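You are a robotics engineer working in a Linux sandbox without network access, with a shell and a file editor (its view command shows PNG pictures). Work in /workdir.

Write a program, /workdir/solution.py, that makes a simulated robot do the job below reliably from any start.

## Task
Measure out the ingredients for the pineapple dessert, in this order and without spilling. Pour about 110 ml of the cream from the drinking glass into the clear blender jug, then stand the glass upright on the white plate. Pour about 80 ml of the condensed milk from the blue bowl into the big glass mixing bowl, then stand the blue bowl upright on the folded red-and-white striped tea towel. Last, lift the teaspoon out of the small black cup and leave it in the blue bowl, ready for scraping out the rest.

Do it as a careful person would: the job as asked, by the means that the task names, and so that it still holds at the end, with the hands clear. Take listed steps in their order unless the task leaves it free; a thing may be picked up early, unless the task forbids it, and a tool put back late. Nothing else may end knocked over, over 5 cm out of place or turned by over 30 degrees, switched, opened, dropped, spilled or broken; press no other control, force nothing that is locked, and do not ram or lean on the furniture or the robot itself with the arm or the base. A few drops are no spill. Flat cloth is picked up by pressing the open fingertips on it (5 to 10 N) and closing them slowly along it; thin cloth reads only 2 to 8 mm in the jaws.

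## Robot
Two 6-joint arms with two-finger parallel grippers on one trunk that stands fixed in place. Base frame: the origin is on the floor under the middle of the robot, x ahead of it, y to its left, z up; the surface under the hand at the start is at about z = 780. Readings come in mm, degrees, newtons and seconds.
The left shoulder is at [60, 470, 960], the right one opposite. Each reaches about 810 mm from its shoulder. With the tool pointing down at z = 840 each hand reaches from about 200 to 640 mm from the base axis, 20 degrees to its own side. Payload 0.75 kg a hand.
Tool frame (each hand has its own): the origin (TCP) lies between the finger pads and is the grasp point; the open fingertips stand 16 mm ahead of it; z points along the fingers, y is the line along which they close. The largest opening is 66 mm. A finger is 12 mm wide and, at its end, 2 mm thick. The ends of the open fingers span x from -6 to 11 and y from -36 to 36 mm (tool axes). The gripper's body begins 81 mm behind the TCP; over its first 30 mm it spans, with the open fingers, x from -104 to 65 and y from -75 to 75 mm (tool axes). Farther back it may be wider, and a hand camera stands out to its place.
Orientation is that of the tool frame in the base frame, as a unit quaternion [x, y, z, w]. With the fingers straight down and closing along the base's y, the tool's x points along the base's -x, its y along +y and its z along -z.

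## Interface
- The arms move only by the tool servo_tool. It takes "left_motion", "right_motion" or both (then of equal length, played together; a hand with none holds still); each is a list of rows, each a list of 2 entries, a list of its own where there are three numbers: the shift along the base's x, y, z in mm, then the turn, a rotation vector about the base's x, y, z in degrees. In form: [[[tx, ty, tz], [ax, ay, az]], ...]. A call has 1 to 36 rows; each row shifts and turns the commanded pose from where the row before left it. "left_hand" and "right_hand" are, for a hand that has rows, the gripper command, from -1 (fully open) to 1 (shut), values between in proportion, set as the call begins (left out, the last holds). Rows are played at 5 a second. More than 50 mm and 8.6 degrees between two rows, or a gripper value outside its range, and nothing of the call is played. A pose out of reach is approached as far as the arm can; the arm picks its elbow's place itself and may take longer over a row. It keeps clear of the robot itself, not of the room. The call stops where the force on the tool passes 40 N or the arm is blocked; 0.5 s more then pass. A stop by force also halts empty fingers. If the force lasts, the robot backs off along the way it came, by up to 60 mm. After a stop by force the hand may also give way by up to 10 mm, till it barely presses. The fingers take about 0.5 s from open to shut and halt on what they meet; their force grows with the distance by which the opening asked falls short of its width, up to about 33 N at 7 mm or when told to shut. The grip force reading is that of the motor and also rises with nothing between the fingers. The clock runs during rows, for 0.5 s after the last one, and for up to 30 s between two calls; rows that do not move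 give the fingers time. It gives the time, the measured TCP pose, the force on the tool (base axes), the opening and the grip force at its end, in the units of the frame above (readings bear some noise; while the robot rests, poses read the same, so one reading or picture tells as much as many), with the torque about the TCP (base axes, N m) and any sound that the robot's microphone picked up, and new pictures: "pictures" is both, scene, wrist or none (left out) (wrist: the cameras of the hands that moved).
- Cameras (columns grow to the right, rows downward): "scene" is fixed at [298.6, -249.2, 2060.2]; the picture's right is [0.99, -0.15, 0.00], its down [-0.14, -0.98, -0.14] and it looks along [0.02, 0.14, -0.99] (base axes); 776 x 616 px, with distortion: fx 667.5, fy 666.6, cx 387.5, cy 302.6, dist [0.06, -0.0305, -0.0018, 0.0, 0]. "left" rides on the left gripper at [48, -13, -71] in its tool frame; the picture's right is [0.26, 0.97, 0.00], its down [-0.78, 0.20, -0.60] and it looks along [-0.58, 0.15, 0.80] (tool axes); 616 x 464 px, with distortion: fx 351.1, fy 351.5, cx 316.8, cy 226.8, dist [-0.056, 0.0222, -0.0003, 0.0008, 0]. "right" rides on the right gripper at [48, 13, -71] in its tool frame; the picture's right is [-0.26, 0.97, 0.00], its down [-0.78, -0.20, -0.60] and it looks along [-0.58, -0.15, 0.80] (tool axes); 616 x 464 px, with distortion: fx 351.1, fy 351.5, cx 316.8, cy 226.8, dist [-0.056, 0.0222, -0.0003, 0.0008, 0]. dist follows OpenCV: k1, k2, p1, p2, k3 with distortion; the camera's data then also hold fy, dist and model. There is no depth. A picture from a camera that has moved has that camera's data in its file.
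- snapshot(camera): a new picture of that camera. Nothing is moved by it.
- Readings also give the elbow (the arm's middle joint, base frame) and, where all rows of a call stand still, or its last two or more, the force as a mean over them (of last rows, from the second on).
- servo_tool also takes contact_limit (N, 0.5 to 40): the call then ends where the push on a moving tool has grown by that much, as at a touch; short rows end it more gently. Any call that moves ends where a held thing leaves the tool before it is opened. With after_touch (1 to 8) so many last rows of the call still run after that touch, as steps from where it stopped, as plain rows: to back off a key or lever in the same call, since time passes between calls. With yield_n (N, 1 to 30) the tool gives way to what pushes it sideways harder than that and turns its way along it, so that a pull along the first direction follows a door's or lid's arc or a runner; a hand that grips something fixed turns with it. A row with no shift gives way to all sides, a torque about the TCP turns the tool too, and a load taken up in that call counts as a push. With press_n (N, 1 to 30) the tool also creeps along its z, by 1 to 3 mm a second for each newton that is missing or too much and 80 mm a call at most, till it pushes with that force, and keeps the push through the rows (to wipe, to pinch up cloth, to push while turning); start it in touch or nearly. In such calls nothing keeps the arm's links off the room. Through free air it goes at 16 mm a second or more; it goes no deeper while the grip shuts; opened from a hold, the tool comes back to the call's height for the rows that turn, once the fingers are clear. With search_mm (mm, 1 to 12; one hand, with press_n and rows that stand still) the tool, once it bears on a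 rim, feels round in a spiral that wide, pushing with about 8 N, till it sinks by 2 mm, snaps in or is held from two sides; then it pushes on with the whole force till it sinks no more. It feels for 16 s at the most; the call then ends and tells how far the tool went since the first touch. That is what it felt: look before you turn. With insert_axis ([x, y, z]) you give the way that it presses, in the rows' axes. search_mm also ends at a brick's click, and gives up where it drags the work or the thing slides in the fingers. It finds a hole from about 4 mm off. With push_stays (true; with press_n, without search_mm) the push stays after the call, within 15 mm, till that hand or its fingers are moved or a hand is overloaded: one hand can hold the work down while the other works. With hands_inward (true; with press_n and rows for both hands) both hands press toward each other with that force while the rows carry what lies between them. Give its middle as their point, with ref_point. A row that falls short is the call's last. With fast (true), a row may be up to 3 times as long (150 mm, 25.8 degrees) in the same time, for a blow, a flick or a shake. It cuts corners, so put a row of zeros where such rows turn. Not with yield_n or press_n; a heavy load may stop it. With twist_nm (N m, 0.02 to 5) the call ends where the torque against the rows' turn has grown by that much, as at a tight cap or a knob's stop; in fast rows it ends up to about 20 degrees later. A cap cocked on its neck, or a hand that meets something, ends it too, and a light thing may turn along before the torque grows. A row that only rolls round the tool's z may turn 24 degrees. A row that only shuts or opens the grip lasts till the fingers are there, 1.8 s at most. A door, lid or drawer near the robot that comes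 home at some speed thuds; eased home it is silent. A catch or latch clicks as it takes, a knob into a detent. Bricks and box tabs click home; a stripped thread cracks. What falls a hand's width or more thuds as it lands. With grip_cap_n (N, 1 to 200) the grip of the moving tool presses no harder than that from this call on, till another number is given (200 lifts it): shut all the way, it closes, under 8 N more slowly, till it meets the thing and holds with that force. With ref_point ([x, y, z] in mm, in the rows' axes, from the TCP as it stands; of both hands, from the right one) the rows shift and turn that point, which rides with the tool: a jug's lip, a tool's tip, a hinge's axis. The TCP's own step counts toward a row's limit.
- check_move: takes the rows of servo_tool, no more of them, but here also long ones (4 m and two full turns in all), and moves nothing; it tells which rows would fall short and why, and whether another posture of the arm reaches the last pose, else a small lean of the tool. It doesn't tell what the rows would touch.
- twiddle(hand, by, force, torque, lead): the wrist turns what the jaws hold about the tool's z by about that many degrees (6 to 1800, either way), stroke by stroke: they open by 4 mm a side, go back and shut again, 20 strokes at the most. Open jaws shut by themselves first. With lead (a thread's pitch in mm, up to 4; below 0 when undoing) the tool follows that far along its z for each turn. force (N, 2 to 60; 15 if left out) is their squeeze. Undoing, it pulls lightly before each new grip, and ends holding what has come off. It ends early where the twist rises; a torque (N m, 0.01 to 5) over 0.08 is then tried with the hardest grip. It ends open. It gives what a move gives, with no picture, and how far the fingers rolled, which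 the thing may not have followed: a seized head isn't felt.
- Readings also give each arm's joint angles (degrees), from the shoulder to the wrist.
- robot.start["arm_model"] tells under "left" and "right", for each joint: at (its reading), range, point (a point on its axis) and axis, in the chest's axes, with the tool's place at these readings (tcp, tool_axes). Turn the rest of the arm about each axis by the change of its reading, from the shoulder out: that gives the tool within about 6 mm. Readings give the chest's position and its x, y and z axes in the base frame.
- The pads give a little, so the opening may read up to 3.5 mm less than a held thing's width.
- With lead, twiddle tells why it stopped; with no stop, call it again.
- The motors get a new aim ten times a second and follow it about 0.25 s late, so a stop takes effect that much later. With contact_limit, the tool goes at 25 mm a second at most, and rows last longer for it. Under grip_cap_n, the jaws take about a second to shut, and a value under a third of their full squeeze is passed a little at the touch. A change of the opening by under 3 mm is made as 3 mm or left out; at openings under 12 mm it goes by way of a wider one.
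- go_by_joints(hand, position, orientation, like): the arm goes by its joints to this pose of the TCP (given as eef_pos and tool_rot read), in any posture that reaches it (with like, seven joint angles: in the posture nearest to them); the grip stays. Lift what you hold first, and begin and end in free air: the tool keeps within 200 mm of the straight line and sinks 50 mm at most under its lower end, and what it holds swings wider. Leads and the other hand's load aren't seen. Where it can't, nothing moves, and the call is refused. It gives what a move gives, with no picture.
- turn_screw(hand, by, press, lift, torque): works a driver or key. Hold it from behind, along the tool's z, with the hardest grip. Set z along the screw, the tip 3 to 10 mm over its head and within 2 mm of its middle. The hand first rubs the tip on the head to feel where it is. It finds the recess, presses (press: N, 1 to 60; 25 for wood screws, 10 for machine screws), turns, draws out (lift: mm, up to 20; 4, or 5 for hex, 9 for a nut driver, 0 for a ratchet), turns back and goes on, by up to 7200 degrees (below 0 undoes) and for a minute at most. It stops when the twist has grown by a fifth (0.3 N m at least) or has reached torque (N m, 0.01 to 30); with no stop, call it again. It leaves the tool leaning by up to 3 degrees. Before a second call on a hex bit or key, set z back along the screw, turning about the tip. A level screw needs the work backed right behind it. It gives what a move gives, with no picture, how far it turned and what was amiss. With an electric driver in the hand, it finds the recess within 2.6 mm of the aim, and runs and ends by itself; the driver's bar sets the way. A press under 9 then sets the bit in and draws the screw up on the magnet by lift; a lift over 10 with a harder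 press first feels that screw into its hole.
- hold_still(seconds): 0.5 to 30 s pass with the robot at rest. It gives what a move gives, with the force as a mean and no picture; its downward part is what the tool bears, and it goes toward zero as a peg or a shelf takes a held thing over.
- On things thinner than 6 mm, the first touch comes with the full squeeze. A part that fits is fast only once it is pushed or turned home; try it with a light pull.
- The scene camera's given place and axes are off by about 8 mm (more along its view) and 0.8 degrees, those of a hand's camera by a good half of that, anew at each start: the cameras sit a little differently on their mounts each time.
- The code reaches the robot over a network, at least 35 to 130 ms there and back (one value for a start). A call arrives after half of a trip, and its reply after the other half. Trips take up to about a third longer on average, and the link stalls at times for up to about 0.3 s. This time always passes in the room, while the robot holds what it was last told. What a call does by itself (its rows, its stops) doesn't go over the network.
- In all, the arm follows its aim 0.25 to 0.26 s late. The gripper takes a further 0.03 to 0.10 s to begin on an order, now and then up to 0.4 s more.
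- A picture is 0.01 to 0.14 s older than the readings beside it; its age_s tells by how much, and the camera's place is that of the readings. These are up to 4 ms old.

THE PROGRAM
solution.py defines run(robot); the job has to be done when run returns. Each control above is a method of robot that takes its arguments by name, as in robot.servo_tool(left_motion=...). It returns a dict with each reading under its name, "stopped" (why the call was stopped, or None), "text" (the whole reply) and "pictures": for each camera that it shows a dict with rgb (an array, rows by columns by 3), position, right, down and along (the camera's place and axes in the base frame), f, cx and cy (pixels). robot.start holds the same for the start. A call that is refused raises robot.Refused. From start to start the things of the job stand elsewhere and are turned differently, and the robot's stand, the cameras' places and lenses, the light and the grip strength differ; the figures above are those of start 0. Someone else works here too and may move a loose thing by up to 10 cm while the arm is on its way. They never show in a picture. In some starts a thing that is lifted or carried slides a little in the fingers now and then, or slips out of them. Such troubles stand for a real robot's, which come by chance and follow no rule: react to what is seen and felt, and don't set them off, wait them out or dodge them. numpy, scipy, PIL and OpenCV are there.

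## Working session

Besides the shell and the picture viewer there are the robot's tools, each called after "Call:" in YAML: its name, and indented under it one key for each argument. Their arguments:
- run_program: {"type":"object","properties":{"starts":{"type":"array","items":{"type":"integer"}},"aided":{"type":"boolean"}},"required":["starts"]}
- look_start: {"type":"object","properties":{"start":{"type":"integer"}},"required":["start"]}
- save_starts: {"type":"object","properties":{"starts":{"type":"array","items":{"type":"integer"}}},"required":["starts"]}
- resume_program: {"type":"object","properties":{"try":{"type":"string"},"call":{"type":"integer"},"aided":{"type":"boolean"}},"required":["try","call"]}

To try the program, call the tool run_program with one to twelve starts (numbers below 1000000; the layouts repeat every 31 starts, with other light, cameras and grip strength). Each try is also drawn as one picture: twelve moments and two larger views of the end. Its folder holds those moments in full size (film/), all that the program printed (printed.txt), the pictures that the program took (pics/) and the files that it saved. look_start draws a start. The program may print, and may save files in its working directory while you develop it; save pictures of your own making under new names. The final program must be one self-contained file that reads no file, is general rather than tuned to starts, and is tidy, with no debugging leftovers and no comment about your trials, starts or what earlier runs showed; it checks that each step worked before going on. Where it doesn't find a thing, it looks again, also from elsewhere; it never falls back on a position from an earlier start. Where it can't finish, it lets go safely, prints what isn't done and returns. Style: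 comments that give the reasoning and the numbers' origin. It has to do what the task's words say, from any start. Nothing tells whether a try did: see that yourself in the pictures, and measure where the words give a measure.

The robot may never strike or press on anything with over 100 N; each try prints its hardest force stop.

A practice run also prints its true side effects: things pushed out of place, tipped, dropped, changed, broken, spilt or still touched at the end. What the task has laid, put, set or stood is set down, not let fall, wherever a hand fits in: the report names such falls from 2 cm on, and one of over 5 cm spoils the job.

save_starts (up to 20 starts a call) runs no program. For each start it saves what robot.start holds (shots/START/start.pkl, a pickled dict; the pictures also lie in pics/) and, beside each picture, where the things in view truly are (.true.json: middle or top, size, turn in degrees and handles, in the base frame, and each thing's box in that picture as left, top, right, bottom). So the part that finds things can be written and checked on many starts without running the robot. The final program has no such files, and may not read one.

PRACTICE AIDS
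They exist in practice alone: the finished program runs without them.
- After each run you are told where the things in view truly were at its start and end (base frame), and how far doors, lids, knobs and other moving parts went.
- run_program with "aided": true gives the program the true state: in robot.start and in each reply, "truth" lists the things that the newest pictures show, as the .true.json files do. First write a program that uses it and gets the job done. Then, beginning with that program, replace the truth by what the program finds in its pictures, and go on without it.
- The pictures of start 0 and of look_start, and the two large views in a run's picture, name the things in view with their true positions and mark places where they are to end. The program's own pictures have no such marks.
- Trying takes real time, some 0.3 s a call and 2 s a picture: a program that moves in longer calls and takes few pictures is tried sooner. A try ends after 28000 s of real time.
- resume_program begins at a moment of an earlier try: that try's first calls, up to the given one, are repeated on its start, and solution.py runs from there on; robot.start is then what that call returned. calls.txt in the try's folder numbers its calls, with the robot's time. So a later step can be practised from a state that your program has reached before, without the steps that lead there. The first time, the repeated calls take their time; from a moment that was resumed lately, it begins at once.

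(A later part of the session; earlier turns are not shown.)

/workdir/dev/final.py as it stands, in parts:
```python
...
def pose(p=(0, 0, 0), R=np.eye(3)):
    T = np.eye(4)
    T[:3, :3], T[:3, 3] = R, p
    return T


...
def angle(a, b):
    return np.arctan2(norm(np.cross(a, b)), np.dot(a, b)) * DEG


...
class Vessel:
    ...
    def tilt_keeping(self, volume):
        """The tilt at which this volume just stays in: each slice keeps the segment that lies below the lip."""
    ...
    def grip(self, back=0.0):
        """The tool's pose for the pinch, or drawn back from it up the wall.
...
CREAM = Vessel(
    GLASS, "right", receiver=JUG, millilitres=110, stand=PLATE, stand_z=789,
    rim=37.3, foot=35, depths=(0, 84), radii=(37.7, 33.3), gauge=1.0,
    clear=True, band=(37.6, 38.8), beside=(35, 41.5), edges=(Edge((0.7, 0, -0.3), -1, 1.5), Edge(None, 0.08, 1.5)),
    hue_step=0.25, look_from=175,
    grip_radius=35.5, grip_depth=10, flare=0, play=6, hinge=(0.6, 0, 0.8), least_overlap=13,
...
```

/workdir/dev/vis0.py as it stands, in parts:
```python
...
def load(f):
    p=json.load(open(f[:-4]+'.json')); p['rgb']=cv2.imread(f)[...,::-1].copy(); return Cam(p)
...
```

```bash
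cd /workdir; sed -n 470,745p solution.py
```

```text
# ---------------------------------------------------------------------------------------------------------------------
# The two vessels that are poured from, and how a hand's camera reads their pose and level
# ---------------------------------------------------------------------------------------------------------------------


@dataclass
class Edge:
    """How a vessel's rim, or the shore of the liquid in it, shows in a picture."""

    mix: tuple  # the mix of red, green and blue that falls outward across it
    facing: float  # it shows where the wall's inside faces the camera by this cosine at least
    reach: float  # how far to either side it is looked for: less than the distance to any edge like it


@dataclass
class Vessel:
    """A vessel's frame has its origin in the middle of the rim, z up its axis and the fingers at its -x.

    A level is the depth of the liquid's surface below the rim, on the axis.
    """

    # The job
    thing: Thing
    side: str  # the hand that works on its side of the worktop
    receiver: Thing
    millilitres: float
    stand: Thing
    stand_z: float  # height of the surface that it is to stand on
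    # Its shape
    rim: float  # radius of the rim's visible edge
    foot: float  # radius at the foot
    depths: tuple  # with radii: the profile of the inside, from rim to floor
    radii: tuple
    gauge: float  # what it holds, as a multiple of that coarse profile's volume
    # Its looks
    clear: bool
    band: tuple  # radii on the rim
    beside: tuple  # radii next to the rim
    edges: tuple  # the rim's and the shore's
    hue_step: float  # difference in blueness between the liquid and what lies round it
    look_from: float  # the nearest distance from which the whole rim shows past the fingers
    # The grip
    grip_radius: float  # where the TCP goes: in the wall, this far from the axis
    grip_depth: float  # and this far down it
    flare: float  # the wall's lean there
    play: float  # how far the wall may lie off the pads' plane
    hinge: tuple  # the line through the TCP, in the tool's axes, that it can rock about; None if it sits firmly
    least_overlap: float  # with less of the fingers on the wall it is not tilted; a fresh grip has 22 mm
    yaws: range  # headings from the fingers across the vessel that keep the arm on its own side
    # Pouring
    lip: float  # where the liquid leaves, in degrees round the rim from opposite the fingers
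    run_off: float  # seconds until the stream has thinned to drops
    lead: float  # degrees by which the liquid is expected to be ahead of the tilt read; the lip holds some back

    @property
    def height(self):
        return self.thing.top - TABLE

    def inside(self, depth):
        return np.interp(depth, self.depths, self.radii)

    def volume(self, level):
        depth = np.linspace(level, self.depths[-1], 100)
        return self.gauge * np.mean(np.pi * self.inside(depth) ** 2) * (depth[-1] - level) / 1000

    def tilt_keeping(self, volume):
        """The tilt at which this volume just stays in: each slice keeps the segment that lies below the lip."""
        tilts = np.arange(1.0, 90)
        depth = np.linspace(0, self.depths[-1], 200)
        r = self.inside(depth)
        chord = np.clip((r[0] - depth / np.tan(tilts / DEG)[:, None]) / r, -1, 1)
        kept = (r**2 * (np.arccos(chord) - chord * np.sqrt(1 - chord**2))).mean(1) * depth[-1] / 1000
        return np.interp(-volume, -self.gauge * kept, tilts)

    def shore(self, level, slope, a=AROUND):
        """The line where a surface with this level and this slope along x and y meets the wall."""
        depth = level
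        for _ in range(5):
            depth = level - self.inside(depth) * (slope[0] * np.cos(a) + slope[1] * np.sin(a))
        return ring(self.inside(depth), -depth, a)

    def outline(self):
        """Points round the outside: at the rim, half way down and at the foot."""
        radii = np.linspace(self.rim + 1, self.foot, 3)
        return np.vstack([ring(radius, -self.height * s, AROUND[::8]) for s, radius in zip((0, 0.5, 1), radii)])

    def grip(self, back=0.0):
        """The tool's pose for the pinch, or drawn back from it up the wall.

        The hand leans 35 degrees along the wall, as its camera does, so that the camera looks down into the vessel.
        """
        downward = pose(R=np.column_stack([Y, X, -Z]))
        on_wall = pose(-self.grip_radius * X) @ turn(Y, -self.flare) @ pose((back - self.grip_depth) * Z)
        return on_wall @ downward @ turn(Y, 35)


# The grips end short of the liquid, which stands 30 mm or more below the glass's rim and 22 mm below the bowl's.
CREAM = Vessel(
    GLASS, "right", receiver=JUG, millilitres=110, stand=PLATE, stand_z=789,
    rim=37.3, foot=35, depths=(0, 84), radii=(37.7, 33.3), gauge=1.0,
    clear=True, band=(37.6, 38.8), beside=(35, 41.5), edges=(Edge((0.7, 0, -0.3), -1, 1.5), Edge(None, 0.08, 1.5)),
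    hue_step=0.25, look_from=175,
    grip_radius=35.5, grip_depth=10, flare=0, play=6, hinge=(0.6, 0, 0.8), least_overlap=13,
    yaws=range(-35, 41, 5), lip=-12, run_off=6, lead=-3,
)
MILK = Vessel(
    BOWL, "left", receiver=MIXING_BOWL, millilitres=80, stand=TOWEL, stand_z=798,
    rim=66.5, foot=42, depths=(0, 22.3, 33, 54), radii=(64, 55.4, 51, 40), gauge=1.07,
    clear=False, band=(65,), beside=(68,), edges=(Edge((-1, 0, 1), -0.02, 4), Edge((1, 0, -0.3), 0.22, 1.5)),
    hue_step=0.8, look_from=230,
    grip_radius=64, grip_depth=13, flare=20, play=0.5, hinge=None, least_overlap=17,
    yaws=range(-90, 21, 5), lip=0, run_off=10, lead=-3,
)


@dataclass
class Sighting:
    """A vessel's pose, its level and the vertical, with the shares of rim and shore in view that bear them out."""

    V: np.ndarray
    level: float
    up: np.ndarray
    rim_share: float
    pool_share: float

    # Glare and a background of like colour blot out a third of a true outline; stray edges line up along half at most.
    @property
    def rim_seen(self):
        return self.rim_share > 0.55

    @property
    def pool_seen(self):
        return self.pool_share > 0.55


def inward_cosine(vessel, camera, points):
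    """How squarely the wall's inner side faces the camera at these points, as a cosine."""
    flare = (vessel.inside(-points[:, 2] - 2) - vessel.inside(2 - points[:, 2])) / 4
    to_camera = camera.T[:3, 3] - points
    inward = -(to_camera[:, :2] * points[:, :2]).sum(1) / norm(points[:, :2], axis=1)
    return (inward + flare * to_camera[:, 2]) / norm(to_camera, axis=1)


def shades_at(camera, poses, points):
    """The shades at these points of a vessel, for each of these poses of it."""
    return camera.shades(points @ poses[:, :3, :3].transpose(0, 2, 1) + poses[:, None, :3, 3])


def rim_votes(vessel, camera, poses, a):
    """For each pose and each angle round the rim: from -1 to 1, how much it looks like the rim there.

    The bowl's is bluer than what lies beside it. The glass's is darker or, where it catches the light, bluer.
    """

    def at(radius):
        light, blue, _ = shades_at(camera, poses, ring(radius, a=a))
        return blue - light * vessel.clear

    band, beside = (np.fmax.reduce([at(radius) for radius in radii]) for radii in (vessel.band, vessel.beside))
    return np.clip((band - beside) / 0.5, -1, 1)


def search_vessel(vessel, camera, V, up, about, spread, levels, doubt):
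    """A coarse pose, level and vertical: the best of many guesses, redrawn round the leaders with ever less scatter.

    The guesses shift and turn V in the frame `about` by up to spread, lean the vertical by up to doubt degrees and,
    if a range of levels is given, cover that range.
    """

    def likeness(points):  # 1 for the pool's hue, falling to 0 for that of what lies round it
        blue = shades_at(camera, poses, points)[BLUE]
        return np.maximum(1 - np.abs(blue - hue) / vessel.hue_step, 0)

    if levels:
        middle = ring(np.linspace(3, 25, 6)[:, None], -levels[0]).reshape(-1, 3)
        hue = np.nanmedian(shades_at(camera, V[None], middle)[BLUE])
    random, a = np.random.default_rng(0), AROUND[::3]
    x = random.uniform(-1, 1, (8000, 9))  # shift, turn, lean of the vertical and level, as shares of their ranges
    for scatter in (0.25, 0.17, 0.11, 0.07, 0.04, 0.02, 0):
        moves = np.tile(np.eye(4), (len(x), 1, 1))
        moves[:, :3, 3] = x[:, :3] * spread[:3]
        moves[:, :3, :3] = Rotation.from_rotvec(x[:, 3:6] * spread[3:], degrees=True).as_matrix()
        poses = about @ moves @ inv(about) @ V
        ups = up + x[:, 6:8] @ V[:3, :2].T * doubt / DEG
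        level = np.interp(x[:, 8:], (-1, 1), levels or (0, 0))
        votes = np.nan_to_num(rim_votes(vessel, camera, poses, a))
        if levels:
            u = (ups[:, None] @ poses[:, :3, :3]).transpose(2, 0, 1)
            shore, margin = vessel.shore(level, -u[:2] / u[2], a), (0.02 + scatter / 2) * np.array([1, 1, 0])
            votes += np.nan_to_num(likeness(shore * (1 - margin)) - likeness(shore * (1 + margin))) / 2
        order = np.argsort(0.02 * (x[:, :8] ** 2).sum(1) - votes.mean(1))  # among equals, the nearest to V wins
        copies = (np.arange(2000) % 40 > 0)[:, None]  # each of the 50 leaders stays, with 39 scattered copies
        x = np.repeat(x[order[:50]], 40, axis=0) + scatter * random.normal(size=(2000, 9)) * copies
    return poses[order[0]], level[order[0], 0], unit(ups[order[0]])


def fit_vessel(vessel, camera, V, level, coarse_up, up, standing):
    """Refine a coarse sighting: fit the rim and, if there is a level, the shore to the edges in the picture.

    The unknowns x are the vessel's shift (3) and tilt (2), the level, and the pool's slope in the vessel (2).
    """

    def placed(x):
        return V @ pose(x[:3]) @ turn([x[3], x[4], 0])

    def slope(x):
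        return x[6:] / DEG * (not standing)

    def curves(x, a=AROUND):
        return [ring(vessel.rim, 0.0, a)] + ([vessel.shore(x[5], slope(x), a)] if level else [])

    def off_level(x, up):
        u = up @ placed(x)[:3, :3]
        return (u[:2] / u[2] + slope(x)) * DEG * bool(standing or level)

    def off_pads(x):  # the pads' middle plane lies 2.8 mm inside the rim's edge
        _, _, lean, aside = placed(x)[1]
        return (aside - vessel.rim * np.sqrt(1 - lean**2) + 2.8) / vessel.play * (not standing)

    def misfit(x):  # the edges in pixels, then 11 expectations in units of their likely errors
        eye = camera.seen_from(placed(x))
        off_edges = [((eye.project(P) - found) * normals).sum(1) for P, (found, normals, _, _) in zip(curves(x), edges)]
        return np.concatenate(off_edges + [(x - guess) / 10, off_level(x, up) / (3 if standing else 2), [off_pads(x)]])

    x = np.r_[np.zeros(5), level, 0, 0]
    x[6:] = -off_level(x, coarse_up)
    guess = x.copy()
    pixels_per_mm = camera.f[0] / norm(V[:3, 3] - camera.T[:3, 3])
    for spans in np.geomspace([edge.reach for edge in vessel.edges], 0.5, 4):  # the search narrows to 0.5 mm
        eye, edges, spans = camera.seen_from(placed(x)), [], np.maximum(spans * pixels_per_mm, 2)
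        for points, ahead, edge, span in zip(curves(x), curves(x, AROUND + 0.01), vessel.edges, spans):
            uv, normals = eye.across(points, ahead)
            found, strength = find_edges(eye, uv, -normals, span, edge.mix)
            in_view = np.isfinite(eye.colours(np.stack([uv - 3 * normals, uv + 3 * normals]))).all((0, 2))
            in_view &= inward_cosine(vessel, eye, points - 2 * Z) > edge.facing
            good = in_view & (strength > max(2.0, 0.2 * np.percentile(strength, 90)))
            edges.append((found, normals * good[:, None], good, in_view))
        outlier = np.r_[np.repeat(spans[: len(edges)] / 4, len(AROUND)), [np.inf] * 11]
        x = solve(misfit, solve(misfit, x, 4 * outlier, 2), outlier)
    # A point bears the fit out if its edge lies within a pixel and, on the rim, has the rim's colour.
    _, _, good, in_view = map(np.array, zip(*edges))
    good &= np.abs(misfit(x)[:-11].reshape(len(edges), -1)) < 1
    good[0] &= ~(rim_votes(vessel, camera, placed(x)[None], AROUND)[0] < 0.2)
    shares = good.sum(1) / np.maximum(in_view.sum(1), len(AROUND) / 6)  # a shorter arc proves little
    return Sighting(placed(x), x[5], unit(placed(x)[:3, :3] @ np.r_[-slope(x), 1]), *np.r_[shares, 0][:2])


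def sight_vessel(vessel, camera, V, up, standing, levels=None):
    """Find a vessel expected at V and, if a range of levels is given, its level; all in the tool frame."""

    def found(V, about, spread, levels=None):
        doubt = 0 if standing else 4  # a load bends the arm by some degrees more than is read
        coarse = search_vessel(vessel, camera, V, up, about, spread, levels, doubt)
        return fit_vessel(vessel, camera, *coarse, up, standing)

    if not standing:  # it can slide between the pads and swivel about them, but hardly leave their plane
        return found(V, np.eye(4), (8, 4, 12, 5, 20, 5), levels)
    # It may have been moved by 10 cm: search that far, as well as where it is expected.
    matches = [match(camera.seen_from(V), vessel.thing.pattern, z * Z, 130, 1) for z in range(-16, 17, 4)]
    centre, _ = max(matches, key=lambda pair: pair[1])
    seen = max((found(G, G, (10, 10, 16, 3, 3, 0)) for G in (V, V @ pose(centre))), key=lambda fit: fit.rim_share)
    return found(seen.V, seen.V, (1, 1, 2, 6, 6, 0), levels) if levels else seen


def squared(V):
    """A held vessel's pose in the tool frame, spun about its axis so that the fingers are at its -x."""
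    x, y, _ = -inv(V)[:3, 3]
    return V @ turn(Z, np.arctan2(y, x) * DEG)


# ---------------------------------------------------------------------------------------------------------------------
# The teaspoon's shape and looks
# ---------------------------------------------------------------------------------------------------------------------
```

```bash
cd /workdir; sed -n 818,1130p solution.py
```

```text
# ---------------------------------------------------------------------------------------------------------------------

SIGHT = unit(np.array([0, -0.27, 1]))  # in a hand camera's axes: the line of sight that just clears the fingertips


class Hand:
    """One arm with its gripper and camera.

    aim is the pose last commanded and reading the pose that the motors report; under load the soft joints leave the
    two a few cm apart. lean turns the reading into the fingers' true direction.
    """

    def __init__(self, robot, side):
        self.robot, self.side = robot, side
        self.held = None  # points on what the fingers hold, in the tool frame
        self.lean = np.eye(4)
        self.note(robot.start)
        self.aim = self.reading
        self.mount = fit_mount(side, Camera(robot.start["pictures"][side]), self.width)

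    def note(self, reply):
        """Take the readings from a reply, and raise if it tells of a stop or a lost load."""
        rotation = Rotation.from_quat(reply[self.side + "_tool_rot"]).as_matrix()
        self.reading = pose(reply[self.side + "_eef_pos"], rotation)
        self.width = reply[self.side + "_width"]
        self.push = reply[self.side + "_ft_force"][2]
        stopped = reply.get("stopped") or ""
        if stopped:
            self.aim = self.reading
        if self.held is not None and (self.width < EMPTY or "left the tool" in stopped):
            self.held = None
            raise Dropped(f"the load slipped out of the {self.side} hand")
        if stopped:
            raise Trouble(f"the {self.side} arm stopped: {stopped}")

    @property
    def at(self):
        """The best guess of the fingers' pose."""
        return self.reading @ self.lean

    @property
    def up(self):
        """The vertical, in the tool frame."""
        return self.at[2, :3]

    def level_by(self, up):
        """Take the vertical from a liquid's surface. The readings are 2 to 6 degrees off, so 9 is a misreading."""
        if angle(up, self.reading[2, :3]) < 9:
            self.lean = turn_onto(up, self.reading[2, :3])

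    def play(self, aims, opening=None, still=0):
        """Command these poses, five a second, then rest for `still` rows."""
        steps = [self.aim]
        for aim in aims:
            start = steps[-1]
            shift, rotation = step_between(start, aim)
            n = int(max(norm(shift) / 45, norm(rotation) / 8)) + 1  # a row may be 50 mm and 8.6 degrees
            steps += [stepped(start, shift * (k + 1) / n, rotation * (k + 1) / n) for k in range(n)]
        steps += steps[-1:] * still
        for first in range(0, len(steps) - 1, 36):  # a call may have 36 rows
            part = steps[first : first + 37]
            order = {self.side + "_motion": [np.array(step_between(a, b)).tolist() for a, b in zip(part, part[1:])]}
            if opening is not None:
                order[self.side + "_hand"] = 1 - 2 * opening / WIDE
            reply = self.robot.servo_tool(**order)
            self.aim = part[-1]
            self.note(reply)
            if "out of reach" in reply["text"]:  # the rest of the rows has not been played
                self.aim = self.reading
                return

    def follow(self, poses, **options):
        """Take the fingers through these poses, aiming beyond them by the present sag."""
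        shift, rotation = step_between(self.at, self.aim @ self.lean)
        # A lag beyond what the load can explain comes from a contact and must not wind up.
        shift, rotation = unit(shift) * min(norm(shift), 40), unit(rotation) * min(norm(rotation), 9)
        aims = [stepped(T, shift, rotation) @ inv(self.lean) for T in poses]
        self.play(line(self.aim, aims[0], 35) + aims[1:], **options)

    def trace(self, poses, **options):
        """Like follow, but without a jump at the outset: the distance from the first pose fades out on the way."""
        shift, rotation = step_between(poses[0], self.at)
        left = 1 - eased(len(poses) - 1)
        self.follow([stepped(T, shift * s, rotation * s) for T, s in zip(poses[1:], left)], **options)

    def reach(self, goal, pace, within, **options):
        """Go straight to goal at pace mm a row, and correct until within so many mm and half as many degrees."""
        for _ in range(4):
            self.follow(line(self.at, goal, pace), still=1, **options)
            shift, rotation = step_between(self.at, goal)
            if norm(shift) < within and norm(rotation) < within / 2:
                break

    def arrive(self, goal, pace, within):
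        """Like reach, before pouring or letting go: to fall short by more than friction explains is a trouble."""
        self.reach(goal, pace, within)
        shift, rotation = step_between(self.at, goal)
        if norm(shift) > within + 12 or norm(rotation) > within / 2 + 6:
            raise Trouble(f"the {self.side} hand falls short of its goal")

    def view(self, T, target, distance):
        """The pose, turned like T, that shows target from this distance, just above the fingertips in the picture."""
        return pose(target - T[:3, :3] @ apply(self.mount, distance * SIGHT), T[:3, :3])

    def close_in(self, T, grip, sight, name):
        """Bring the open fingers round the thing at T in stages, looking again at each; returns its last pose.

        grip(back) is the tool's pose in the thing's frame, that far short of the grip.
        sight(T) gives the thing's pose from a new picture.
        """
        # A stage is repeated while the miss is more than enough. One beyond the slack, which shrinks with each look,
        # means that the thing has moved. Sideways, half open jaws have only 12 mm to spare once they are astride.
        for back, enough, slack, sideways in ((55, 18, 35, 35), (30, 12, 25, 12), (0, 3, 15, 12)):
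            for share in (1, 0.8, 0.6):
                self.reach(T @ grip(back), 20, 5 if back > 30 else 2, opening=HALF_OPEN)
                T = sight(T)
                miss = (inv(self.at) @ T @ grip(back))[:3, 3]
                if norm(miss) > share * slack or abs(miss[1]) > share * sideways:
                    raise Trouble(f"the {name} is no longer where it was")
                if norm(miss) < enough:
                    break
        return T

    def shut_on(self, name, outline):
        self.play([], opening=0, still=6)  # the fingers need 0.5 s and may begin 0.5 s late
        if self.width < EMPTY:
            raise Trouble(f"the fingers missed the {name}")
        self.held = outline

    def lower_until_borne(self, depth):
        """Sink in steps of 2.5 mm, by depth at most, until something takes the weight; then ease off."""
        heights, pushes = [], []
        for _ in range(int(depth / 2.5)):
            self.play([raised(self.aim, -2.5)], still=1)
            heights.append(self.reading[2, 3])
            pushes.append(self.push)
            # Friction shows as a steady push, so only a rise counts. A contact adds 1 N a mm with the arm stretched
            # and 5 N a mm with it folded. A soft one shows first in that the hand, once the joints have come unstuck,
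            # sinks by less than half the steps.
            stalled = len(heights) > 3 and heights[-4] - heights[-1] < 3.5 < heights[0] - heights[-1]
            if self.push > min(pushes[-6:]) + (4 if stalled else 10):
                self.play([raised(self.aim, 3)], still=1)
                return

    def release(self):
        """Open in two stages, so that a finger inside a vessel does not shove it."""
        self.held = None
        for opening in (20, HALF_OPEN):
            if self.width < opening - 3:
                self.play([], opening=opening, still=3)

    def wait(self, seconds):
        self.note(self.robot.hold_still(seconds=seconds))

    def look(self):
        """A picture from the hand's camera, placed in the tool frame, without the fingers."""
        camera = Camera(self.robot.snapshot(camera=self.side)["pictures"][self.side]).placed(self.mount)
        camera.hide(finger_outlines(camera, self.width))
        return camera

    def bulk(self, T):
        """Centres and radii of balls that cover arm, hand and load with the tool at T."""
        balls = hand_balls(self.width)
        elbow = elbow_at(self.side, joints(self.side, T))
        arm = np.vstack([np.linspace(apply(T, -WRIST * Z), elbow, 8), np.linspace(elbow, SHOULDERS[self.side], 8)])
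        load = np.empty((0, 3)) if self.held is None else apply(T, self.held)
        return np.vstack([apply(T, balls[:, :3]), arm, load]), np.r_[balls[:, 3], [45] * len(arm), [12] * len(load)]


# ---------------------------------------------------------------------------------------------------------------------
# The room
# ---------------------------------------------------------------------------------------------------------------------

WORKTOP = (0, 0, 5000, 0, TABLE)  # as an obstacle


class Room:
    """Where the things stand, and ways for the hands among them."""

    def __init__(self, robot):
        self.robot = robot
        self.hands = {side: Hand(robot, side) for side in SHOULDERS}
        self.places = {}  # the middle of each thing's top
        self.handle = 0.0  # heading of the jug's handle
        self.scene_error = np.zeros(3)
        self.shun_spoon = True  # until its turn comes, the spoon in the cup is an obstacle

    def scene(self):
        """A picture from the fixed camera, without the arms, what they hold and 10 mm round them."""
        camera = Camera(self.robot.snapshot(camera="scene")["pictures"]["scene"]).seen_from(pose(self.scene_error))
        for hand in self.hands.values():
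            balls = zip(*hand.bulk(hand.at))
            camera.hide([camera.project(centre + ring(radius + 10, a=AROUND[::8])) for centre, radius in balls])
        return camera

    def correct(self, error):
        """The fixed camera's pose is off, by cm at the worktop; shift it and all it has shown to agree with a hand."""
        self.scene_error = self.scene_error + error
        self.places = {thing: place - error for thing, place in self.places.items()}

    def spot(self, camera, things, in_view=0.8):
        """Note where the picture shows these things, and return those that it does not show."""
        missing = []
        for thing in things:
            if thing in self.places:  # it can have been moved by 10 cm
                centre, reach = self.places[thing], 130
            else:  # all of the worktop that the arms reach
                centre, reach = np.array([460, -60, thing.top]), (340, 580)
            patterns = filter(None, (thing.pattern, thing.filled))
            place, score = max((match(camera, p, centre, reach, in_view) for p in patterns), key=lambda pair: pair[1])
            if score < 0.5:  # three votes in four have to be for it
                missing.append(thing)
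                continue
            self.places[thing] = place
            if thing is JUG and in_view >= 0.8:
                self.handle = jug_handle(camera, place)
        return missing

    def has_moved(self, thing):
        """Whether the fixed camera shows the thing farther from its place than a partial view can explain."""
        place = self.places[thing]
        self.spot(self.scene(), [thing], thing.in_view)
        return norm(self.places[thing] - place) > 15

    def views(self):
        """Pictures to search: the fixed camera's first, then with an arm elsewhere and through that arm's camera."""
        yield self.scene()
        if all(hand.held is None for hand in self.hands.values()):
            for bearing, hand in product((0, -35, 60), self.hands.values()):
                self.park(hand, bearing)
                cameras = self.scene(), hand.look().seen_from(inv(hand.at))
                self.park(hand)
                yield from cameras

    def survey(self, things):
        """Look until all these things are found."""
        for camera in self.views():
            things = self.spot(camera, things)
            if not things:
                return
        raise Unseen("cannot find the " + ", the ".join(thing.name for thing in things))

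    def obstacles(self, *left_out):
        """Upright cylinders (x, y, radius, foot, top)."""
        solids = [WORKTOP, (-1820, 0, 2000, 0, 835)]  # the second is the robot's stand, which reaches to x = 180
        for thing, place in self.places.items():
            if thing in left_out:
                continue
            solids += [(*place[:2], radius, foot, top + place[2] - thing.top) for radius, foot, top in thing.solids]
            if thing is CUP and self.shun_spoon:  # whichever way the handle points
                solids.append((*place[:2], 70, 850, 890))
            if thing is JUG:
                for out, foot in ((108, 880), (85, 860), (-70, 950)):  # its handle in two pieces, and its spout
                    solids.append((*(place + out * heading(self.handle))[:2], 16, foot, JUG.top))
        return solids

    def travel(self, hand, goal):
        """Take an empty hand to goal: up, over with all joints turning evenly, and down, by the way with most room."""
        start, goal = hand.aim, goal @ inv(hand.lean)
        ways = []
        for rise, fall in product((0, 50, 100, 160), repeat=2):
            A, B = raised(start, rise), raised(goal, fall)
            if all(joint_room(hand.side, [T]) > 0 for T, height in ((A, rise), (B, fall)) if height):
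                way = line(start, A, 35) + swing(hand.side, A, B) + line(B, goal, 35)
                # The first 30 mm are left out, as the hand may begin close to what it has just let go.
                onward = [T for T in way if norm(step_between(start, T)[0]) > 30] + [goal]
                clear = clearance(hand.side, onward, self.obstacles(), WIDE)
                ways.append((min(clear, 60) - (rise + fall) / 20, clear, way))
        _, clear, way = max(ways, key=lambda option: option[0])
        if clear < 0:
            raise Trouble(f"no free way for the {hand.side} hand")
        hand.play(way, opening=WIDE, still=1)

    def carry(self, hand, goal, obstacles):
        """Take a loaded hand to goal in straight lines, which keep it level: up, over and down."""
        start = hand.at
        low, high = sorted((start, goal), key=lambda T: T[2, 3])

        def corners(aside, turned, extra):  # straight above the lower end may be out of reach
            over_low = stepped(low, aside, turned * step_between(low, high)[1])
            tops = [raised(T, high[2, 3] + extra - T[2, 3]) for T in (over_low, high)]
            return (tops if low is start else tops[::-1]) + [goal]

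        def merit_of(option):  # a detour has to pay for itself in room
            ends = corners(*option)
            way = [T for A, B in zip([start] + ends, ends) for T in line(A, B, 45)]
            return merit(hand.side, way[1:], obstacles, hand.width, hand.held) - norm(option[0]) / 30 - option[2] / 20

        asides = [np.zeros(3)] + [r * heading(a) for r in (40, 90) for a in range(0, 360, 45)]
        for corner in corners(*max(product(asides, (0, 0.5), (0, 40, 100)), key=merit_of)):
            if norm(np.r_[step_between(hand.at, corner)]) > 12:
                hand.reach(corner, 16, 12)  # 80 mm/s, eased in and out, hardly stirs a liquid

    def park(self, hand, bearing=35):
        """Fold the arm up, well above the jug's height and turned outward, off the things."""
        outward = 1 if hand.side == "left" else -1
        self.travel(hand, tool_at(hand.side, [bearing * outward, -15, 95, 0, 100, 0]))

    def withdraw(self, hand):
        """Let go and rise out of whatever the fingers are in, then park."""
        hand.release()
        hand.reach(raised(hand.at, 70), 10, 15)
        self.park(hand)


# ---------------------------------------------------------------------------------------------------------------------
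# The steps of the job
# ---------------------------------------------------------------------------------------------------------------------


class Portion:
    """Pours the measure out of a vessel and stands the vessel in its place.
```

```bash
cd /workdir; sed -n 1126,1520p solution.py
```

```text
class Portion:
    """Pours the measure out of a vessel and stands the vessel in its place.

    Both vessels are wider than the jaws open, so they are pinched by the wall and poured over the far side.
    """

    def __init__(self, room, vessel):
        self.room, self.vessel, self.thing = room, vessel, vessel.thing
        self.hand = room.hands[vessel.side]
        self.in_hand = inv(vessel.grip())  # the vessel's pose in the tool frame
        self.home = None  # where it was taken from
        self.level = None
        self.keep = None  # ml that are to stay in the vessel
        self.lead = vessel.lead
        self.tipped = False  # whether it has been poured from since the level was read
        self.fell = False  # whether it has slipped out of the fingers since then

    @property
    def short(self):
        """Millilitres still to be poured."""
        return self.vessel.volume(self.level) - self.keep

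    @property
    def poured(self):
        """Whether what is missing is less than a further stage may be off: 2 degrees of the glass, 0.7 of the bowl."""
        return self.short < 0.075 * self.vessel.millilitres

    @property
    def brim_tilt(self):
        """The tilt at which the liquid reaches the lip."""
        return self.vessel.tilt_keeping(self.vessel.volume(self.level))

    @property
    def levels(self):
        """Where to look for the level: a narrow range keeps other round edges from passing for it."""
        if not self.level:
            return 15, 50  # it holds more than the measure, and is not brimful
        sunk = 45 if self.tipped or self.fell else 4  # the whole measure is 30 mm in the glass
        return self.level - 4, min(self.level + sunk, self.vessel.depths[-1] - 3)

    @property
    def held_at(self):
        return self.hand.at @ self.in_hand

    def best_yaw(self, poses_at, purpose, *left_out, needed=3):
        """The vessel's yaw that gives the hand most margin in the poses that poses_at(yaw) lists."""
        obstacles = self.room.obstacles(self.thing, *left_out)

        def merit_of(yaw):
            return merit(self.hand.side, poses_at(yaw), obstacles, HALF_OPEN)

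        return best_of(self.vessel.yaws, merit_of, f"{purpose} the {self.thing.name}", needed)

    # -- The standing vessel --

    def view_of(self, V, distance):
        """The tool's pose for a look into the vessel."""
        T = V @ self.vessel.grip()
        if not self.vessel.flare:  # only from straight above is all of a steep wall in view
            T = turn_onto((T @ self.hand.mount)[:3, :3] @ SIGHT, -Z) @ T
        return self.hand.view(T, V[:3, 3], distance)

    def handling(self, V):
        """The poses that the hand takes at a standing vessel: gripping, about to grip, lifting and looking."""
        grip = self.vessel.grip
        return [V @ grip(), V @ grip(55), raised(V @ grip(), 150), self.view_of(V, self.vessel.look_from)]

    def facing(self, needed=-np.inf):
        """The standing vessel's pose, spun so that its -x is the best side for the fingers. A look needs no room."""
        place = self.room.places[self.thing]
        return upright(place, self.best_yaw(lambda yaw: self.handling(upright(place, yaw)), "grip", needed=needed))

    def sight_standing(self, V, levels=None):
        """Look at the vessel expected at V; returns its pose and the sighting."""
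        hand = self.hand
        seen = sight_vessel(self.vessel, hand.look(), inv(hand.at) @ V, hand.up, True, levels)
        if not seen.rim_seen:
            raise Unseen(f"cannot make out the {self.thing.name}")
        if seen.pool_seen:
            hand.level_by(seen.up)
        self.room.places[self.thing] = apply(hand.at, seen.V[:3, 3])
        return upright(self.room.places[self.thing], yaw_of(V)), seen

    def inspect(self):
        """Find the vessel from well above; then read its level from close up until two readings agree."""
        known = [] if self.tipped or self.fell or not self.level else [self.level]
        for higher, aside in ((0, 0), (30, 25), (-15, -25)):  # from another place, glare and shadow fall elsewhere
            with suppress(Unseen):
                V = self.facing()
                self.room.travel(self.hand, self.view_of(pose(aside * Y) @ V, 290 + higher))
                V, _ = self.sight_standing(V)
                readings = [np.inf]
                for _ in range(4):
                    self.hand.reach(self.view_of(V, self.vessel.look_from + higher), 30, 6)
                    V, seen = self.sight_standing(V, self.levels)
                    if seen.pool_seen:
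                        readings.append(seen.level)
                        if abs(readings[-1] - readings[-2]) < 0.6:
                            self.level, self.tipped = np.mean(readings[-2:] + 2 * known), False
                            return
                if known:  # cream hardly shows against the white plate, and none has left since the last reading
                    return
            self.room.park(self.hand)
            self.room.spot(self.room.scene(), [self.thing])
        raise Trouble(f"cannot read the level in the {self.thing.name}")

    def locate(self):
        """Inspect the vessel, and learn from it how far the fixed camera is off."""
        room, thing = self.room, self.thing
        for _ in range(4):
            place = room.places[thing]
            self.inspect()
            error, room.places[thing] = (place - room.places[thing]) * [1, 1, 0], place
            if norm(error) < 15:
                room.correct(error)
                return
            # A large difference may also mean that the vessel has been moved: it counts only if it has not.
            room.park(self.hand)
            room.survey([thing])
            if norm(room.places[thing] - place) < 6:
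                room.correct(error)
        raise Trouble(f"the cameras disagree about the {thing.name}")

    def pick(self):
        hand, vessel, V = self.hand, self.vessel, self.facing(needed=3)
        self.room.travel(hand, self.view_of(V, vessel.look_from))
        V = hand.close_in(V, vessel.grip, lambda V: self.sight_standing(V)[0], self.thing.name)
        self.home, self.in_hand = V[:3, 3], inv(vessel.grip())
        hand.shut_on(self.thing.name, apply(self.in_hand, vessel.outline()))
        # The vessel settles in the fingers as they take its weight: see how, and right it.
        self.bring(raised(V, 35), 8, 12)
        self.check_hold()
        self.bring(raised(V, 40), 8, 8)

    # -- The held vessel --

    def bring(self, V, pace, within):
        self.hand.arrive(V @ inv(self.in_hand), pace, within)

    def carry(self, V):
        self.room.carry(self.hand, V @ inv(self.in_hand), self.room.obstacles(self.thing))

    def check_hold(self):
        """See how the vessel hangs in the fingers now; returns the level."""
        vessel, hand, sightings = self.vessel, self.hand, []
        V, obstacles = upright(self.held_at[:3, 3], yaw_of(self.held_at)), self.room.obstacles(self.thing)
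        for shift, seconds in ((None, 5), (-35 * X, 5), (35 * Y, 12), (-35 * Y, 20)):
            if shift is not None:  # look again, against another background if there is room
                aside = raised(V @ pose(shift), 10)
                free = merit(hand.side, [aside @ inv(self.in_hand)], obstacles, hand.width, hand.held) > 8
                self.bring(aside if free else V, 4, 8)
            hand.wait(seconds)  # for the liquid to calm down and run off the wall
            seen = sight_vessel(vessel, hand.look(), self.in_hand, hand.up, False, self.levels)
            if seen.rim_seen and seen.pool_seen:
                sightings.append(seen)
            # An edge behind the glass can only make the pool look too wide, and so too high: after pouring from the
            # glass, take the lower of two readings.
            if len(sightings) == (2 if self.tipped and vessel.clear else 1):
                break
        if not sightings:
            raise Unseen(f"cannot see how the {self.thing.name} hangs")
        seen = max(sightings, key=lambda seen: seen.level)
        self.in_hand = squared(seen.V)
        hand.held = apply(self.in_hand, vessel.outline())
        return seen.level

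    def check_overlap(self):
        """A vessel that has slid is put down and gripped afresh; the fingertips stand 16 mm ahead of the TCP."""
        if -apply(inv(self.in_hand), 16 * Z)[2] < self.vessel.least_overlap:
            raise Trouble(f"the {self.thing.name} has slid too far out of the fingers")

    def uncovering(self, target):
        """The nearest pose of the held vessel that leaves the fixed camera a free view of target."""
        hand, obstacles = self.hand, self.room.obstacles(self.thing)
        V, place = upright(self.held_at[:3, 3], yaw_of(self.held_at)), self.room.places[target]
        eye = np.array(self.room.robot.start["pictures"]["scene"]["position"])

        def merit_of(shift):
            T = pose(shift) @ V @ inv(self.in_hand)
            centres, radii = hand.bulk(T)
            scale = (eye[2] - place[2]) / (eye[2] - centres[:, 2])  # casts each ball down to the target's height
            free = (norm(eye + (centres - eye) * scale[:, None] - place, axis=1) - radii * scale).min() - target.radius
            return min(merit(hand.side, [T], obstacles, hand.width, hand.held), 30, free + 10) - norm(shift) / 30

        shifts = [r * heading(a) + h * Z for r in range(90, 291, 50) for a in range(0, 360, 30) for h in (0, 70)]
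        return pose(best_of(shifts, merit_of, f"uncover the {target.name}")) @ V

    def hover(self, target, plan):
        """Carry the vessel to the pose that plan() gives, and see that target is still below; returns the pose."""
        room = self.room
        # The glass is left out: it is either in the hand or on the plate, where its pattern does not show.
        room.spot(room.scene(), [thing for thing in room.places if thing not in (self.thing, GLASS)])
        for _ in range(4):
            place, goal = room.places[target], plan()
            self.carry(goal)
            hidden = room.spot(room.scene(), [target], target.in_view)
            if hidden:
                self.carry(self.uncovering(target))
                room.survey([target])
            if norm(room.places[target] - place) < 10:
                self.carry(goal)
                return goal
        raise Trouble(f"the {target.name} does not stay in place")

    # -- Pouring --

    def pouring_pose(self, yaw, tilt):
        """The lip 5 mm short of the receiver's middle, and the vessel's lowest point 32 mm over its rim.

        That leaves 1 cm if the hand is 2 cm lower than it reads.
        """
        vessel = self.vessel
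        V = turn(Z, yaw + vessel.lip) @ turn(Y, tilt) @ pose(-vessel.rim * X) @ turn(Z, -vessel.lip)
        lowest = apply(V, vessel.outline())[:, 2].min()
        return pose(self.room.places[vessel.receiver] - 5 * heading(yaw + vessel.lip) + (32 - lowest) * Z) @ V

    def plan_pouring(self):
        """The upright pose over the receiver from which the whole tilt has most margin."""
        tilts = np.linspace(0, self.vessel.tilt_keeping(self.keep) - self.lead, 6)
        yaw = self.best_yaw(lambda yaw: [self.pouring_pose(yaw, tilt) @ inv(self.in_hand) for tilt in tilts], "tilt")
        return self.pouring_pose(yaw, 0)

    def rocked(self, otherwise):
        """The tilted vessel's pose in the tool frame; otherwise, if the picture does not tell.

        Flat pads bear on the glass's tight curve along little more than a line. Its weight rocks it back about that
        line, by up to 10 degrees or 40 ml, and the rim shows how far.
        """
        vessel = self.vessel
        if vessel.hinge is None:
            return otherwise
        camera = self.hand.look()
        poses = np.array([turn(vessel.hinge, degrees) @ self.in_hand for degrees in np.arange(-16, 6, 0.25)])
        # Whatever lies behind it, the rim is darker than what shows just inside its edge.
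        inside, band = (shades_at(camera, poses, ring(vessel.rim + out))[LIGHT] for out in (-1, 0.7))
        votes = np.clip((inside - band) / 0.2, -1, 1)
        score = np.nansum(votes, 1) / max(np.isfinite(votes).sum(1).max(), 1)
        score = ndimage.gaussian_filter1d(score, 4)  # evens out its flat top
        return poses[score.argmax()] if score.max() > 0.2 else otherwise

    def tip(self, yaw, tilt):
        """Tilt about the lip, let the liquid run off and right the vessel; returns the tilt read."""
        vessel, hand = self.vessel, self.hand

        def sweep(start, end, pace, lift=0):  # pace in degrees a row
            shares = np.r_[0, eased(int(abs(end - start) / pace * np.pi / 2) + 1)]
            way = [raised(self.pouring_pose(yaw, start + (end - start) * s), lift * s) for s in shares]
            hand.trace([V @ inv(self.in_hand) for V in way], still=1)

        # Briskly while nothing can run yet, then at 5 degrees a second, and the last 2 degrees by feedback.
        dry = min(self.brim_tilt, tilt) - 8
        self.bring(self.pouring_pose(yaw, 0), 8, 4)
        sweep(0, dry, 3)
        self.bring(self.pouring_pose(yaw, dry), 6, 4)
        sweep(dry, tilt - 2, 1)
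        in_hand = self.in_hand
        for _ in range(6):
            in_hand = self.rocked(in_hand)
            V = hand.at @ in_hand
            rest = min(tilt - angle(V[:3, 2], Z), 4)  # one picture alone is not trusted for more
            if rest < 0.15:
                break
            lip, axis = pose(apply(V, vessel.rim * heading(vessel.lip))), unit(np.cross(Z, V[:3, 2]))
            shares = eased(max(3, int(rest * np.pi / 2)))
            hand.follow([lip @ turn(axis, rest * s) @ inv(lip) @ hand.at for s in shares], still=2)
        hand.wait(vessel.run_off)
        reached = angle((hand.at @ in_hand)[:3, 2], Z)
        sweep(tilt, 0, 3, lift=15)  # the joints' friction makes the hand lag low as it rises
        self.bring(self.pouring_pose(yaw, 0), 8, 4)
        return reached

    def pour(self):
        """Pour in stages, since too much cannot be taken back; each stage calibrates the tilt of the next."""
        vessel, final, extra = self.vessel, self.vessel.tilt_keeping(self.keep), 0
        self.check_overlap()
        self.hover(vessel.receiver, self.plan_pouring)
        self.check_hold()
        # A degree is about 4 ml of cream or 9 ml of milk. The first stage stays back by the 3.5 degrees that the tilt
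        # may be misread, and a later one by a quarter of the way that is left, or by what it may still be off.
        for doubt in (3.5, 1.2, 0.3, 0, 0, 0):
            if self.poured:
                break
            self.check_overlap()
            if self.room.has_moved(vessel.receiver):
                self.hover(vessel.receiver, self.plan_pouring)
            before, yaw = self.short, yaw_of(self.plan_pouring())  # it may have swivelled in the fingers
            reserve = np.clip((final - self.brim_tilt) / 4, doubt, 3.5)
            self.tipped = True
            reached = self.tip(yaw, final - reserve - self.lead + extra)
            self.hand.wait(24)  # the film on the wall looks like the pool until it has run down
            self.level = self.check_hold()
            if self.short > before + 8:  # it is put down, and read at rest
                raise Trouble(f"the level in the {self.thing.name} seems to have risen")
            self.tipped = False
            if self.short < before - 3:
                # A lag may be a slide's and not come again, so it is made up 2 degrees at a time. More than 10
                # degrees, which arm and lip can explain, would be a misreading.
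                self.lead, extra = np.clip(self.brim_tilt - reached, max(self.lead - 2, -10), 10), 0
            else:  # nothing to speak of has run, so the level tells nothing: go farther by what 8 ml take
                extra += vessel.tilt_keeping(self.keep - 8) - final

    # -- Setting down --

    def plan_standing(self, place):
        """The vessel's pose 60 mm over where it is to stand with its rim at place."""

        def poses_at(yaw):
            V = upright(place, yaw)
            return [raised(V, height) @ inv(self.in_hand) for height in (0, 60)] + self.handling(V)

        return raised(upright(place, self.best_yaw(poses_at, "set down", self.vessel.stand)), 60)

    def set_down(self, above):
        """From the pose `above` down until the vessel stands; then let go and rise along the wall."""
        hand, grip = self.hand, self.vessel.grip
        with suppress(Unseen):  # the last sighting will do, as the surface is found by touch
            self.check_hold()
        self.bring(raised(above, -40), 8, 3)  # 20 mm short, for the readings' error
        hand.lower_until_borne(55)
        self.room.places[self.thing] = self.held_at[:3, 3]
        hand.release()
        hand.reach(hand.at @ inv(grip()) @ grip(60), 10, 12)

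    def stand(self):
        vessel = self.vessel

        def plan():
            return self.plan_standing(np.r_[self.room.places[vessel.stand][:2], vessel.stand_z + vessel.height])

        self.set_down(self.hover(vessel.stand, plan))

    def on_stand(self):
        """Whether the vessel is within 35 mm of its stand's middle, which keeps all of its foot on the flat part."""
        room, stand = self.room, self.vessel.stand
        room.park(self.hand)
        camera = room.scene()
        if stand is TOWEL:
            room.places[stand] = covered_towel(camera, room.places[stand])
        else:
            camera.hide([camera.project(room.places[self.thing] + self.vessel.outline())])
            room.spot(camera, [stand], 0.3)
        return norm((room.places[self.thing] - room.places[stand])[:2]) < 35

    # -- The whole step --

    def take_stock(self):
        """Read the level of the standing vessel; the first reading sets how much is to stay in it."""
        vessel = self.vessel
        if self.keep is None:
            self.room.survey([self.thing, vessel.receiver, vessel.stand])
            self.locate()
            self.keep = vessel.volume(self.level) - vessel.millilitres
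        else:
            short, splashed = self.short, self.fell and not self.tipped
            self.inspect()
            if splashed:  # what has left the vessel in a fall is not in the receiver
                self.keep -= max(short - self.short, 0)
        self.fell = False

    def recover(self):
        """After any trouble: put the vessel back if it is still held, and clear the hand."""
        if self.hand.held is not None:
            above = self.plan_standing(self.home)
            self.carry(above)
            self.set_down(above)
        self.room.withdraw(self.hand)
        self.room.spot(self.room.scene(), [self.thing])

    def run(self):
        """Every attempt begins with a look at the standing vessel, which also checks the attempt before it."""
        vessel, troubled = self.vessel, False
        for _ in range(ATTEMPTS):
            try:
                if troubled:
                    self.recover()
                troubled = False
                self.take_stock()
                if self.short < vessel.millilitres / 8 and self.on_stand():  # "about" is taken as within an eighth
                    print(f"Poured {vessel.millilitres - self.short:.0f} ml from the {self.thing.name}.")
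                    return
                self.pick()
                if not self.poured:
                    self.pour()
                self.stand()
            except Trouble as trouble:
                print(f"Trying again: {trouble}.")
                troubled = True
                if isinstance(trouble, Dropped):  # it has landed somewhere below; the cameras tell where
                    self.fell, self.room.places[self.thing] = True, np.r_[self.held_at[:2, 3], self.thing.top]
        raise Trouble(f"too many attempts with the {self.thing.name}")


class Teaspoon:
```

```bash
cd /workdir; cat dev/t69.py | head -40; ls -d tries/* 2>/dev/null | tail -15; ls | head -30
```

```text
from t67 import *
ims=[held('040_start127',n+'_right',CREAM,3,(15,80)) for n in('040','047','062','081','085','105','109','132','135')]
sheet('s.jpg',ims,3)
dev
pics
runs
shots
solution.py
start0
```

```bash
cd /workdir; cat dev/t67.py; cat dev/util.py
```

```text
from util import *
from PIL import Image
def cam(run,name):
    d=json.load(open(f'../runs/{run}/pics/{name}.json')); d['rgb']=np.array(Image.open(f'../runs/{run}/pics/{name}.png').convert('RGB')); return Camera(d)
def held(run,name,vessel,width,levels=(15,70)):
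    side=vessel.side
    M=fit_mount(side,cam(run,'000_'+side),66)
    s=1 if side=='right' else -1
    axes=[[-0.256*s,-0.7757,-0.577],[0.9667,-0.2053*s,-0.1526*s],[0,-0.5967,0.8024]]
    nominal=pose((48,12.7*s,-71.5),Rotation.from_matrix(axes).as_matrix())
    c=cam(run,name); T=c.T@inv(nominal); c=c.placed(M); raw=c.placed(M); c.hide(finger_outlines(c,width))
    seen=sight_vessel(vessel,c,inv(vessel.grip()),T[2,:3],False,levels)
    V=squared(seen.V); ov=-apply(inv(V),16*Z)[2]
    W=T@V
    print(run,name,'ov %.1f'%ov,'lev %.1f vol %.0f'%(seen.level,vessel.volume(seen.level)),'share %.2f %.2f'%(seen.rim_share,seen.pool_share),'tilt %.1f'%angle(W[:3,2],Z),'rim z %.0f'%W[2,3],'rot',step_between(inv(vessel.grip()),V)[1].round(1))
    sl=(seen.up@seen.V[:3,:3]); sl=-sl[:2]/sl[2]
    return draw(raw,[apply(seen.V,ring(vessel.rim)),apply(seen.V,vessel.shore(seen.level,sl))],1,run[4:]+' '+name)
if __name__=='__main__':
    ims=[held('040_start123',n,MILK,3) for n in('169_left','174_left','221_left')]+[held('040_start129',n,MILK,3) for n in('169_left',)]
    ims+=[draw(cam('040_start123','216_left'),[],1,'123 216'),draw(cam('040_start129','163_left'),[],1,'129 163')]
    sheet('s.jpg',ims,3)
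import glob,pickle,json,sys,time
exec(open('/workdir/dev/final.py').read())
np.set_printoptions(precision=1,suppress=True,linewidth=220)
def log(*a): pass
def rundir(k): return sorted(glob.glob(f'/workdir/runs/{k}*' if '_' not in k else f'/workdir/runs/{k}'))[0]
def unpic(p): return dict(p,rgb=cv2.imdecode(p['rgb'],1))
class Shot: pass
def shots(k):
    LOG,NOTES=pickle.load(open(rundir(k)+'/log.pkl','rb')); st=LOG[0]['reply']
    M={s:fit_mount(s,Camera(unpic(st['pictures'][s])),st[s+'_width']) for s in('left','right')}; out=[]; last=st
    for i,e in enumerate(LOG):
        r=e['reply']
        if 'time_s' in r: last=r
        for c,p in r['pictures'].items():
            s=Shot(); s.i=i+1; s.side=c; s.where=e['where']; s.pic=p; s.t=last['time_s']; s.last=last; s.truth={t['name']:t for t in r.get('truth',[])}
            s.notes=[n[1:] for n in NOTES if n[0]==i+1]
            if c!='scene':
                s.T=pose(last[c+'_eef_pos'],Rotation.from_quat(last[c+'_tool_rot']).as_matrix()); s.width=last[c+'_width']; s.M=M[c]
            out.append(s)
    return out
def camof(s,hide=True):
    c=Camera(unpic(s.pic))
    if s.side=='scene': return c
    c=c.placed(s.M)
    if hide: c.hide(finger_outlines(c,s.width))
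    return c
def draw(cam,curves=(),sc=1,text=''):
    im=cv2.resize(np.nan_to_num(cam.rgb,nan=60).astype(np.uint8),None,fx=sc,fy=sc,interpolation=cv2.INTER_CUBIC)
    cols=[(255,0,0),(0,255,0),(255,0,255),(255,255,0),(0,0,255)]
    for i,c in enumerate(curves):
        uv=cam.project(c) if c.shape[-1]==3 else c
        for u,v in uv:
            if np.isfinite(u) and abs(u)<5000 and abs(v)<5000: cv2.circle(im,(int(round((u+.5)*sc-.5)),int(round((v+.5)*sc-.5))),1,cols[i%5],-1)
    cv2.putText(im,text,(5,im.shape[0]-10),0,.7,(255,255,0),2)
    return im
def sheet(f,ims,n,sc=1):
    h,w=ims[0].shape[:2]
    ims=[cv2.resize(i,(int(w*sc),int(h*sc)),interpolation=cv2.INTER_AREA if sc<1 else cv2.INTER_CUBIC) for i in ims]
    while len(ims)%n: ims.append(ims[0]*0)
    cv2.imwrite(f,np.vstack([np.hstack(ims[i:i+n]) for i in range(0,len(ims),n)])[...,::-1],[cv2.IMWRITE_JPEG_QUALITY,92])
def overlay(s,v,d,hide=False,sc=1):
    c=camof(s,hide).seen_from(d['V']); u=d['up']@d['V'][:3,:3]
    return draw(c,[ring(v.rim,0,AROUND[::2])]+([v.shore(d['level'],-u[:2]/u[2],AROUND[::2])] if d['level'] else []),sc,'#%d %.1f'%(s.i,d['level']))
```

```bash
cd /workdir/dev; cat > t70.py <<'E'
from t67 import *
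import os
def toolT(run,name,side='right'):
    s=1
    axes=[[-0.256*s,-0.7757,-0.577],[0.9667,-0.2053*s,-0.1526*s],[0,-0.5967,0.8024]]
    nominal=pose((48,12.7*s,-71.5),Rotation.from_matrix(axes).as_matrix())
    d=json.load(open(f'../runs/{run}/pics/{name}.json'))
    T=pose(d['position'],np.column_stack([d['right'],d['down'],d['along']]))
    return T@inv(nominal)
for run in sorted(glob.glob('../runs/040_*')):
    run=os.path.basename(run); out=[]
    for f in sorted(glob.glob(f'../runs/{run}/pics/*_right.json')):
        n=os.path.basename(f)[:-5]
        T=toolT(run,n); V=T@inv(CREAM.grip())
        t=angle(V[:3,2],Z)
        if t>38 and V[2,3]>950 and int(n[:3])<175: out.append('%s:%.1f'%(n[:3],t))
    print(run[-3:],' '.join(out))
E
python t70.py
```

```text
119 068:60.1 070:64.4 072:65.1 098:63.9 101:67.7 103:68.3
120 052:59.0 054:63.3 057:67.4 059:68.3 080:62.8 083:67.0 085:71.1 087:72.6 119:65.4 121:69.7 123:73.1 125:73.6
121 073:58.8 075:62.9 077:64.7 098:64.6 100:66.9
122 058:58.5 060:62.8 063:67.1 065:68.4 093:67.4 095:71.0
123 073:56.2 075:58.6 096:59.9 098:62.3
124 055:56.4 057:60.3 060:64.5 062:65.1 083:62.3 085:65.6
125 052:63.2 054:66.7 080:65.1 082:69.5 084:69.7 106:68.8 108:71.4
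126 070:57.8 072:61.9 074:63.3 097:61.1 100:65.2 102:65.6 104:65.6 106:65.9
127 071:68.0 093:73.3 096:76.4 117:76.5 119:78.1 121:80.9 123:81.8
128 072:65.6 074:70.1 098:66.2 101:70.2 103:70.9 105:70.9
129 069:57.2 071:59.5 092:60.3 094:63.1
130 055:61.4 057:63.8 085:65.6 087:68.2
```

```bash
cd /workdir/dev; python - <<'E'
from util import *
for v in (152,97,80,60,52,42,32,25,21): print(v, round(CREAM.tilt_keeping(v),1))
E
grep -h "Poured\|Trying" ../runs/040_*/printed.txt; grep -n "right" ../runs/040_start127/calls.txt | sed -n 1,5p; ls ../runs/040_start127/pics | grep right | grep png | head -40 | tr '\n' ' '
```

```text
152 49.6
97 59.1
80 62.4
60 66.6
52 68.5
42 70.9
32 73.6
25 75.6
21 76.9
Poured 107 ml from the drinking glass.
Poured 79 ml from the blue bowl.
Trying again: the level in the drinking glass seems to have risen.
Poured 118 ml from the drinking glass.
Poured 90 ml from the blue bowl.
Poured 104 ml from the drinking glass.
Poured 78 ml from the blue bowl.
Poured 103 ml from the drinking glass.
Poured 83 ml from the blue bowl.
Poured 107 ml from the drinking glass.
Trying again: the blue bowl has slid too far out of the fingers.
Trying again: the load slipped out of the left hand.
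Trying again: cannot read the level in the blue bowl.
Trying again: cannot read the level in the blue bowl.
Trying again: cannot read the level in the blue bowl.
Trying again: cannot read the level in the blue bowl.
Trying again: cannot read the level in the blue bowl.
Trying again: cannot read the level in the blue bowl.
Poured 110 ml from the drinking glass.
Poured 81 ml from the blue bowl.
Poured 108 ml from the drinking glass.
Poured 86 ml from the blue bowl.
Trying again: no free way to grip the teaspoon.
Poured 116 ml from the drinking glass.
Poured 78 ml from the blue bowl.
Poured 131 ml from the drinking glass.
Poured 74 ml from the blue bowl.
Poured 113 ml from the drinking glass.
Poured 79 ml from the blue bowl.
Poured 104 ml from the drinking glass.
Trying again: the load slipped out of the left hand.
Trying again: cannot read the level in the blue bowl.
Trying again: cannot read the level in the blue bowl.
Trying again: cannot read the level in the blue bowl.
Trying again: cannot read the level in the blue bowl.
Trying again: cannot read the level in the blue bowl.
Trying again: cannot read the level in the blue bowl.
Trying again: cannot read the level in the blue bowl.
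Poured 105 ml from the drinking glass.
Poured 79 ml from the blue bowl.
000_right.png 010_right.png 013_right.png 015_right.png 018_right.png 026_right.png 028_right.png 031_right.png 035_right.png 037_right.png 040_right.png 047_right.png 062_right.png 071_right.png 081_right.png 085_right.png 093_right.png 096_right.png 105_right.png 109_right.png 117_right.png 119_right.png 121_right.png 123_right.png 132_right.png 135_right.png 142_right.png 159_right.png 162_right.png 164_right.png 
```

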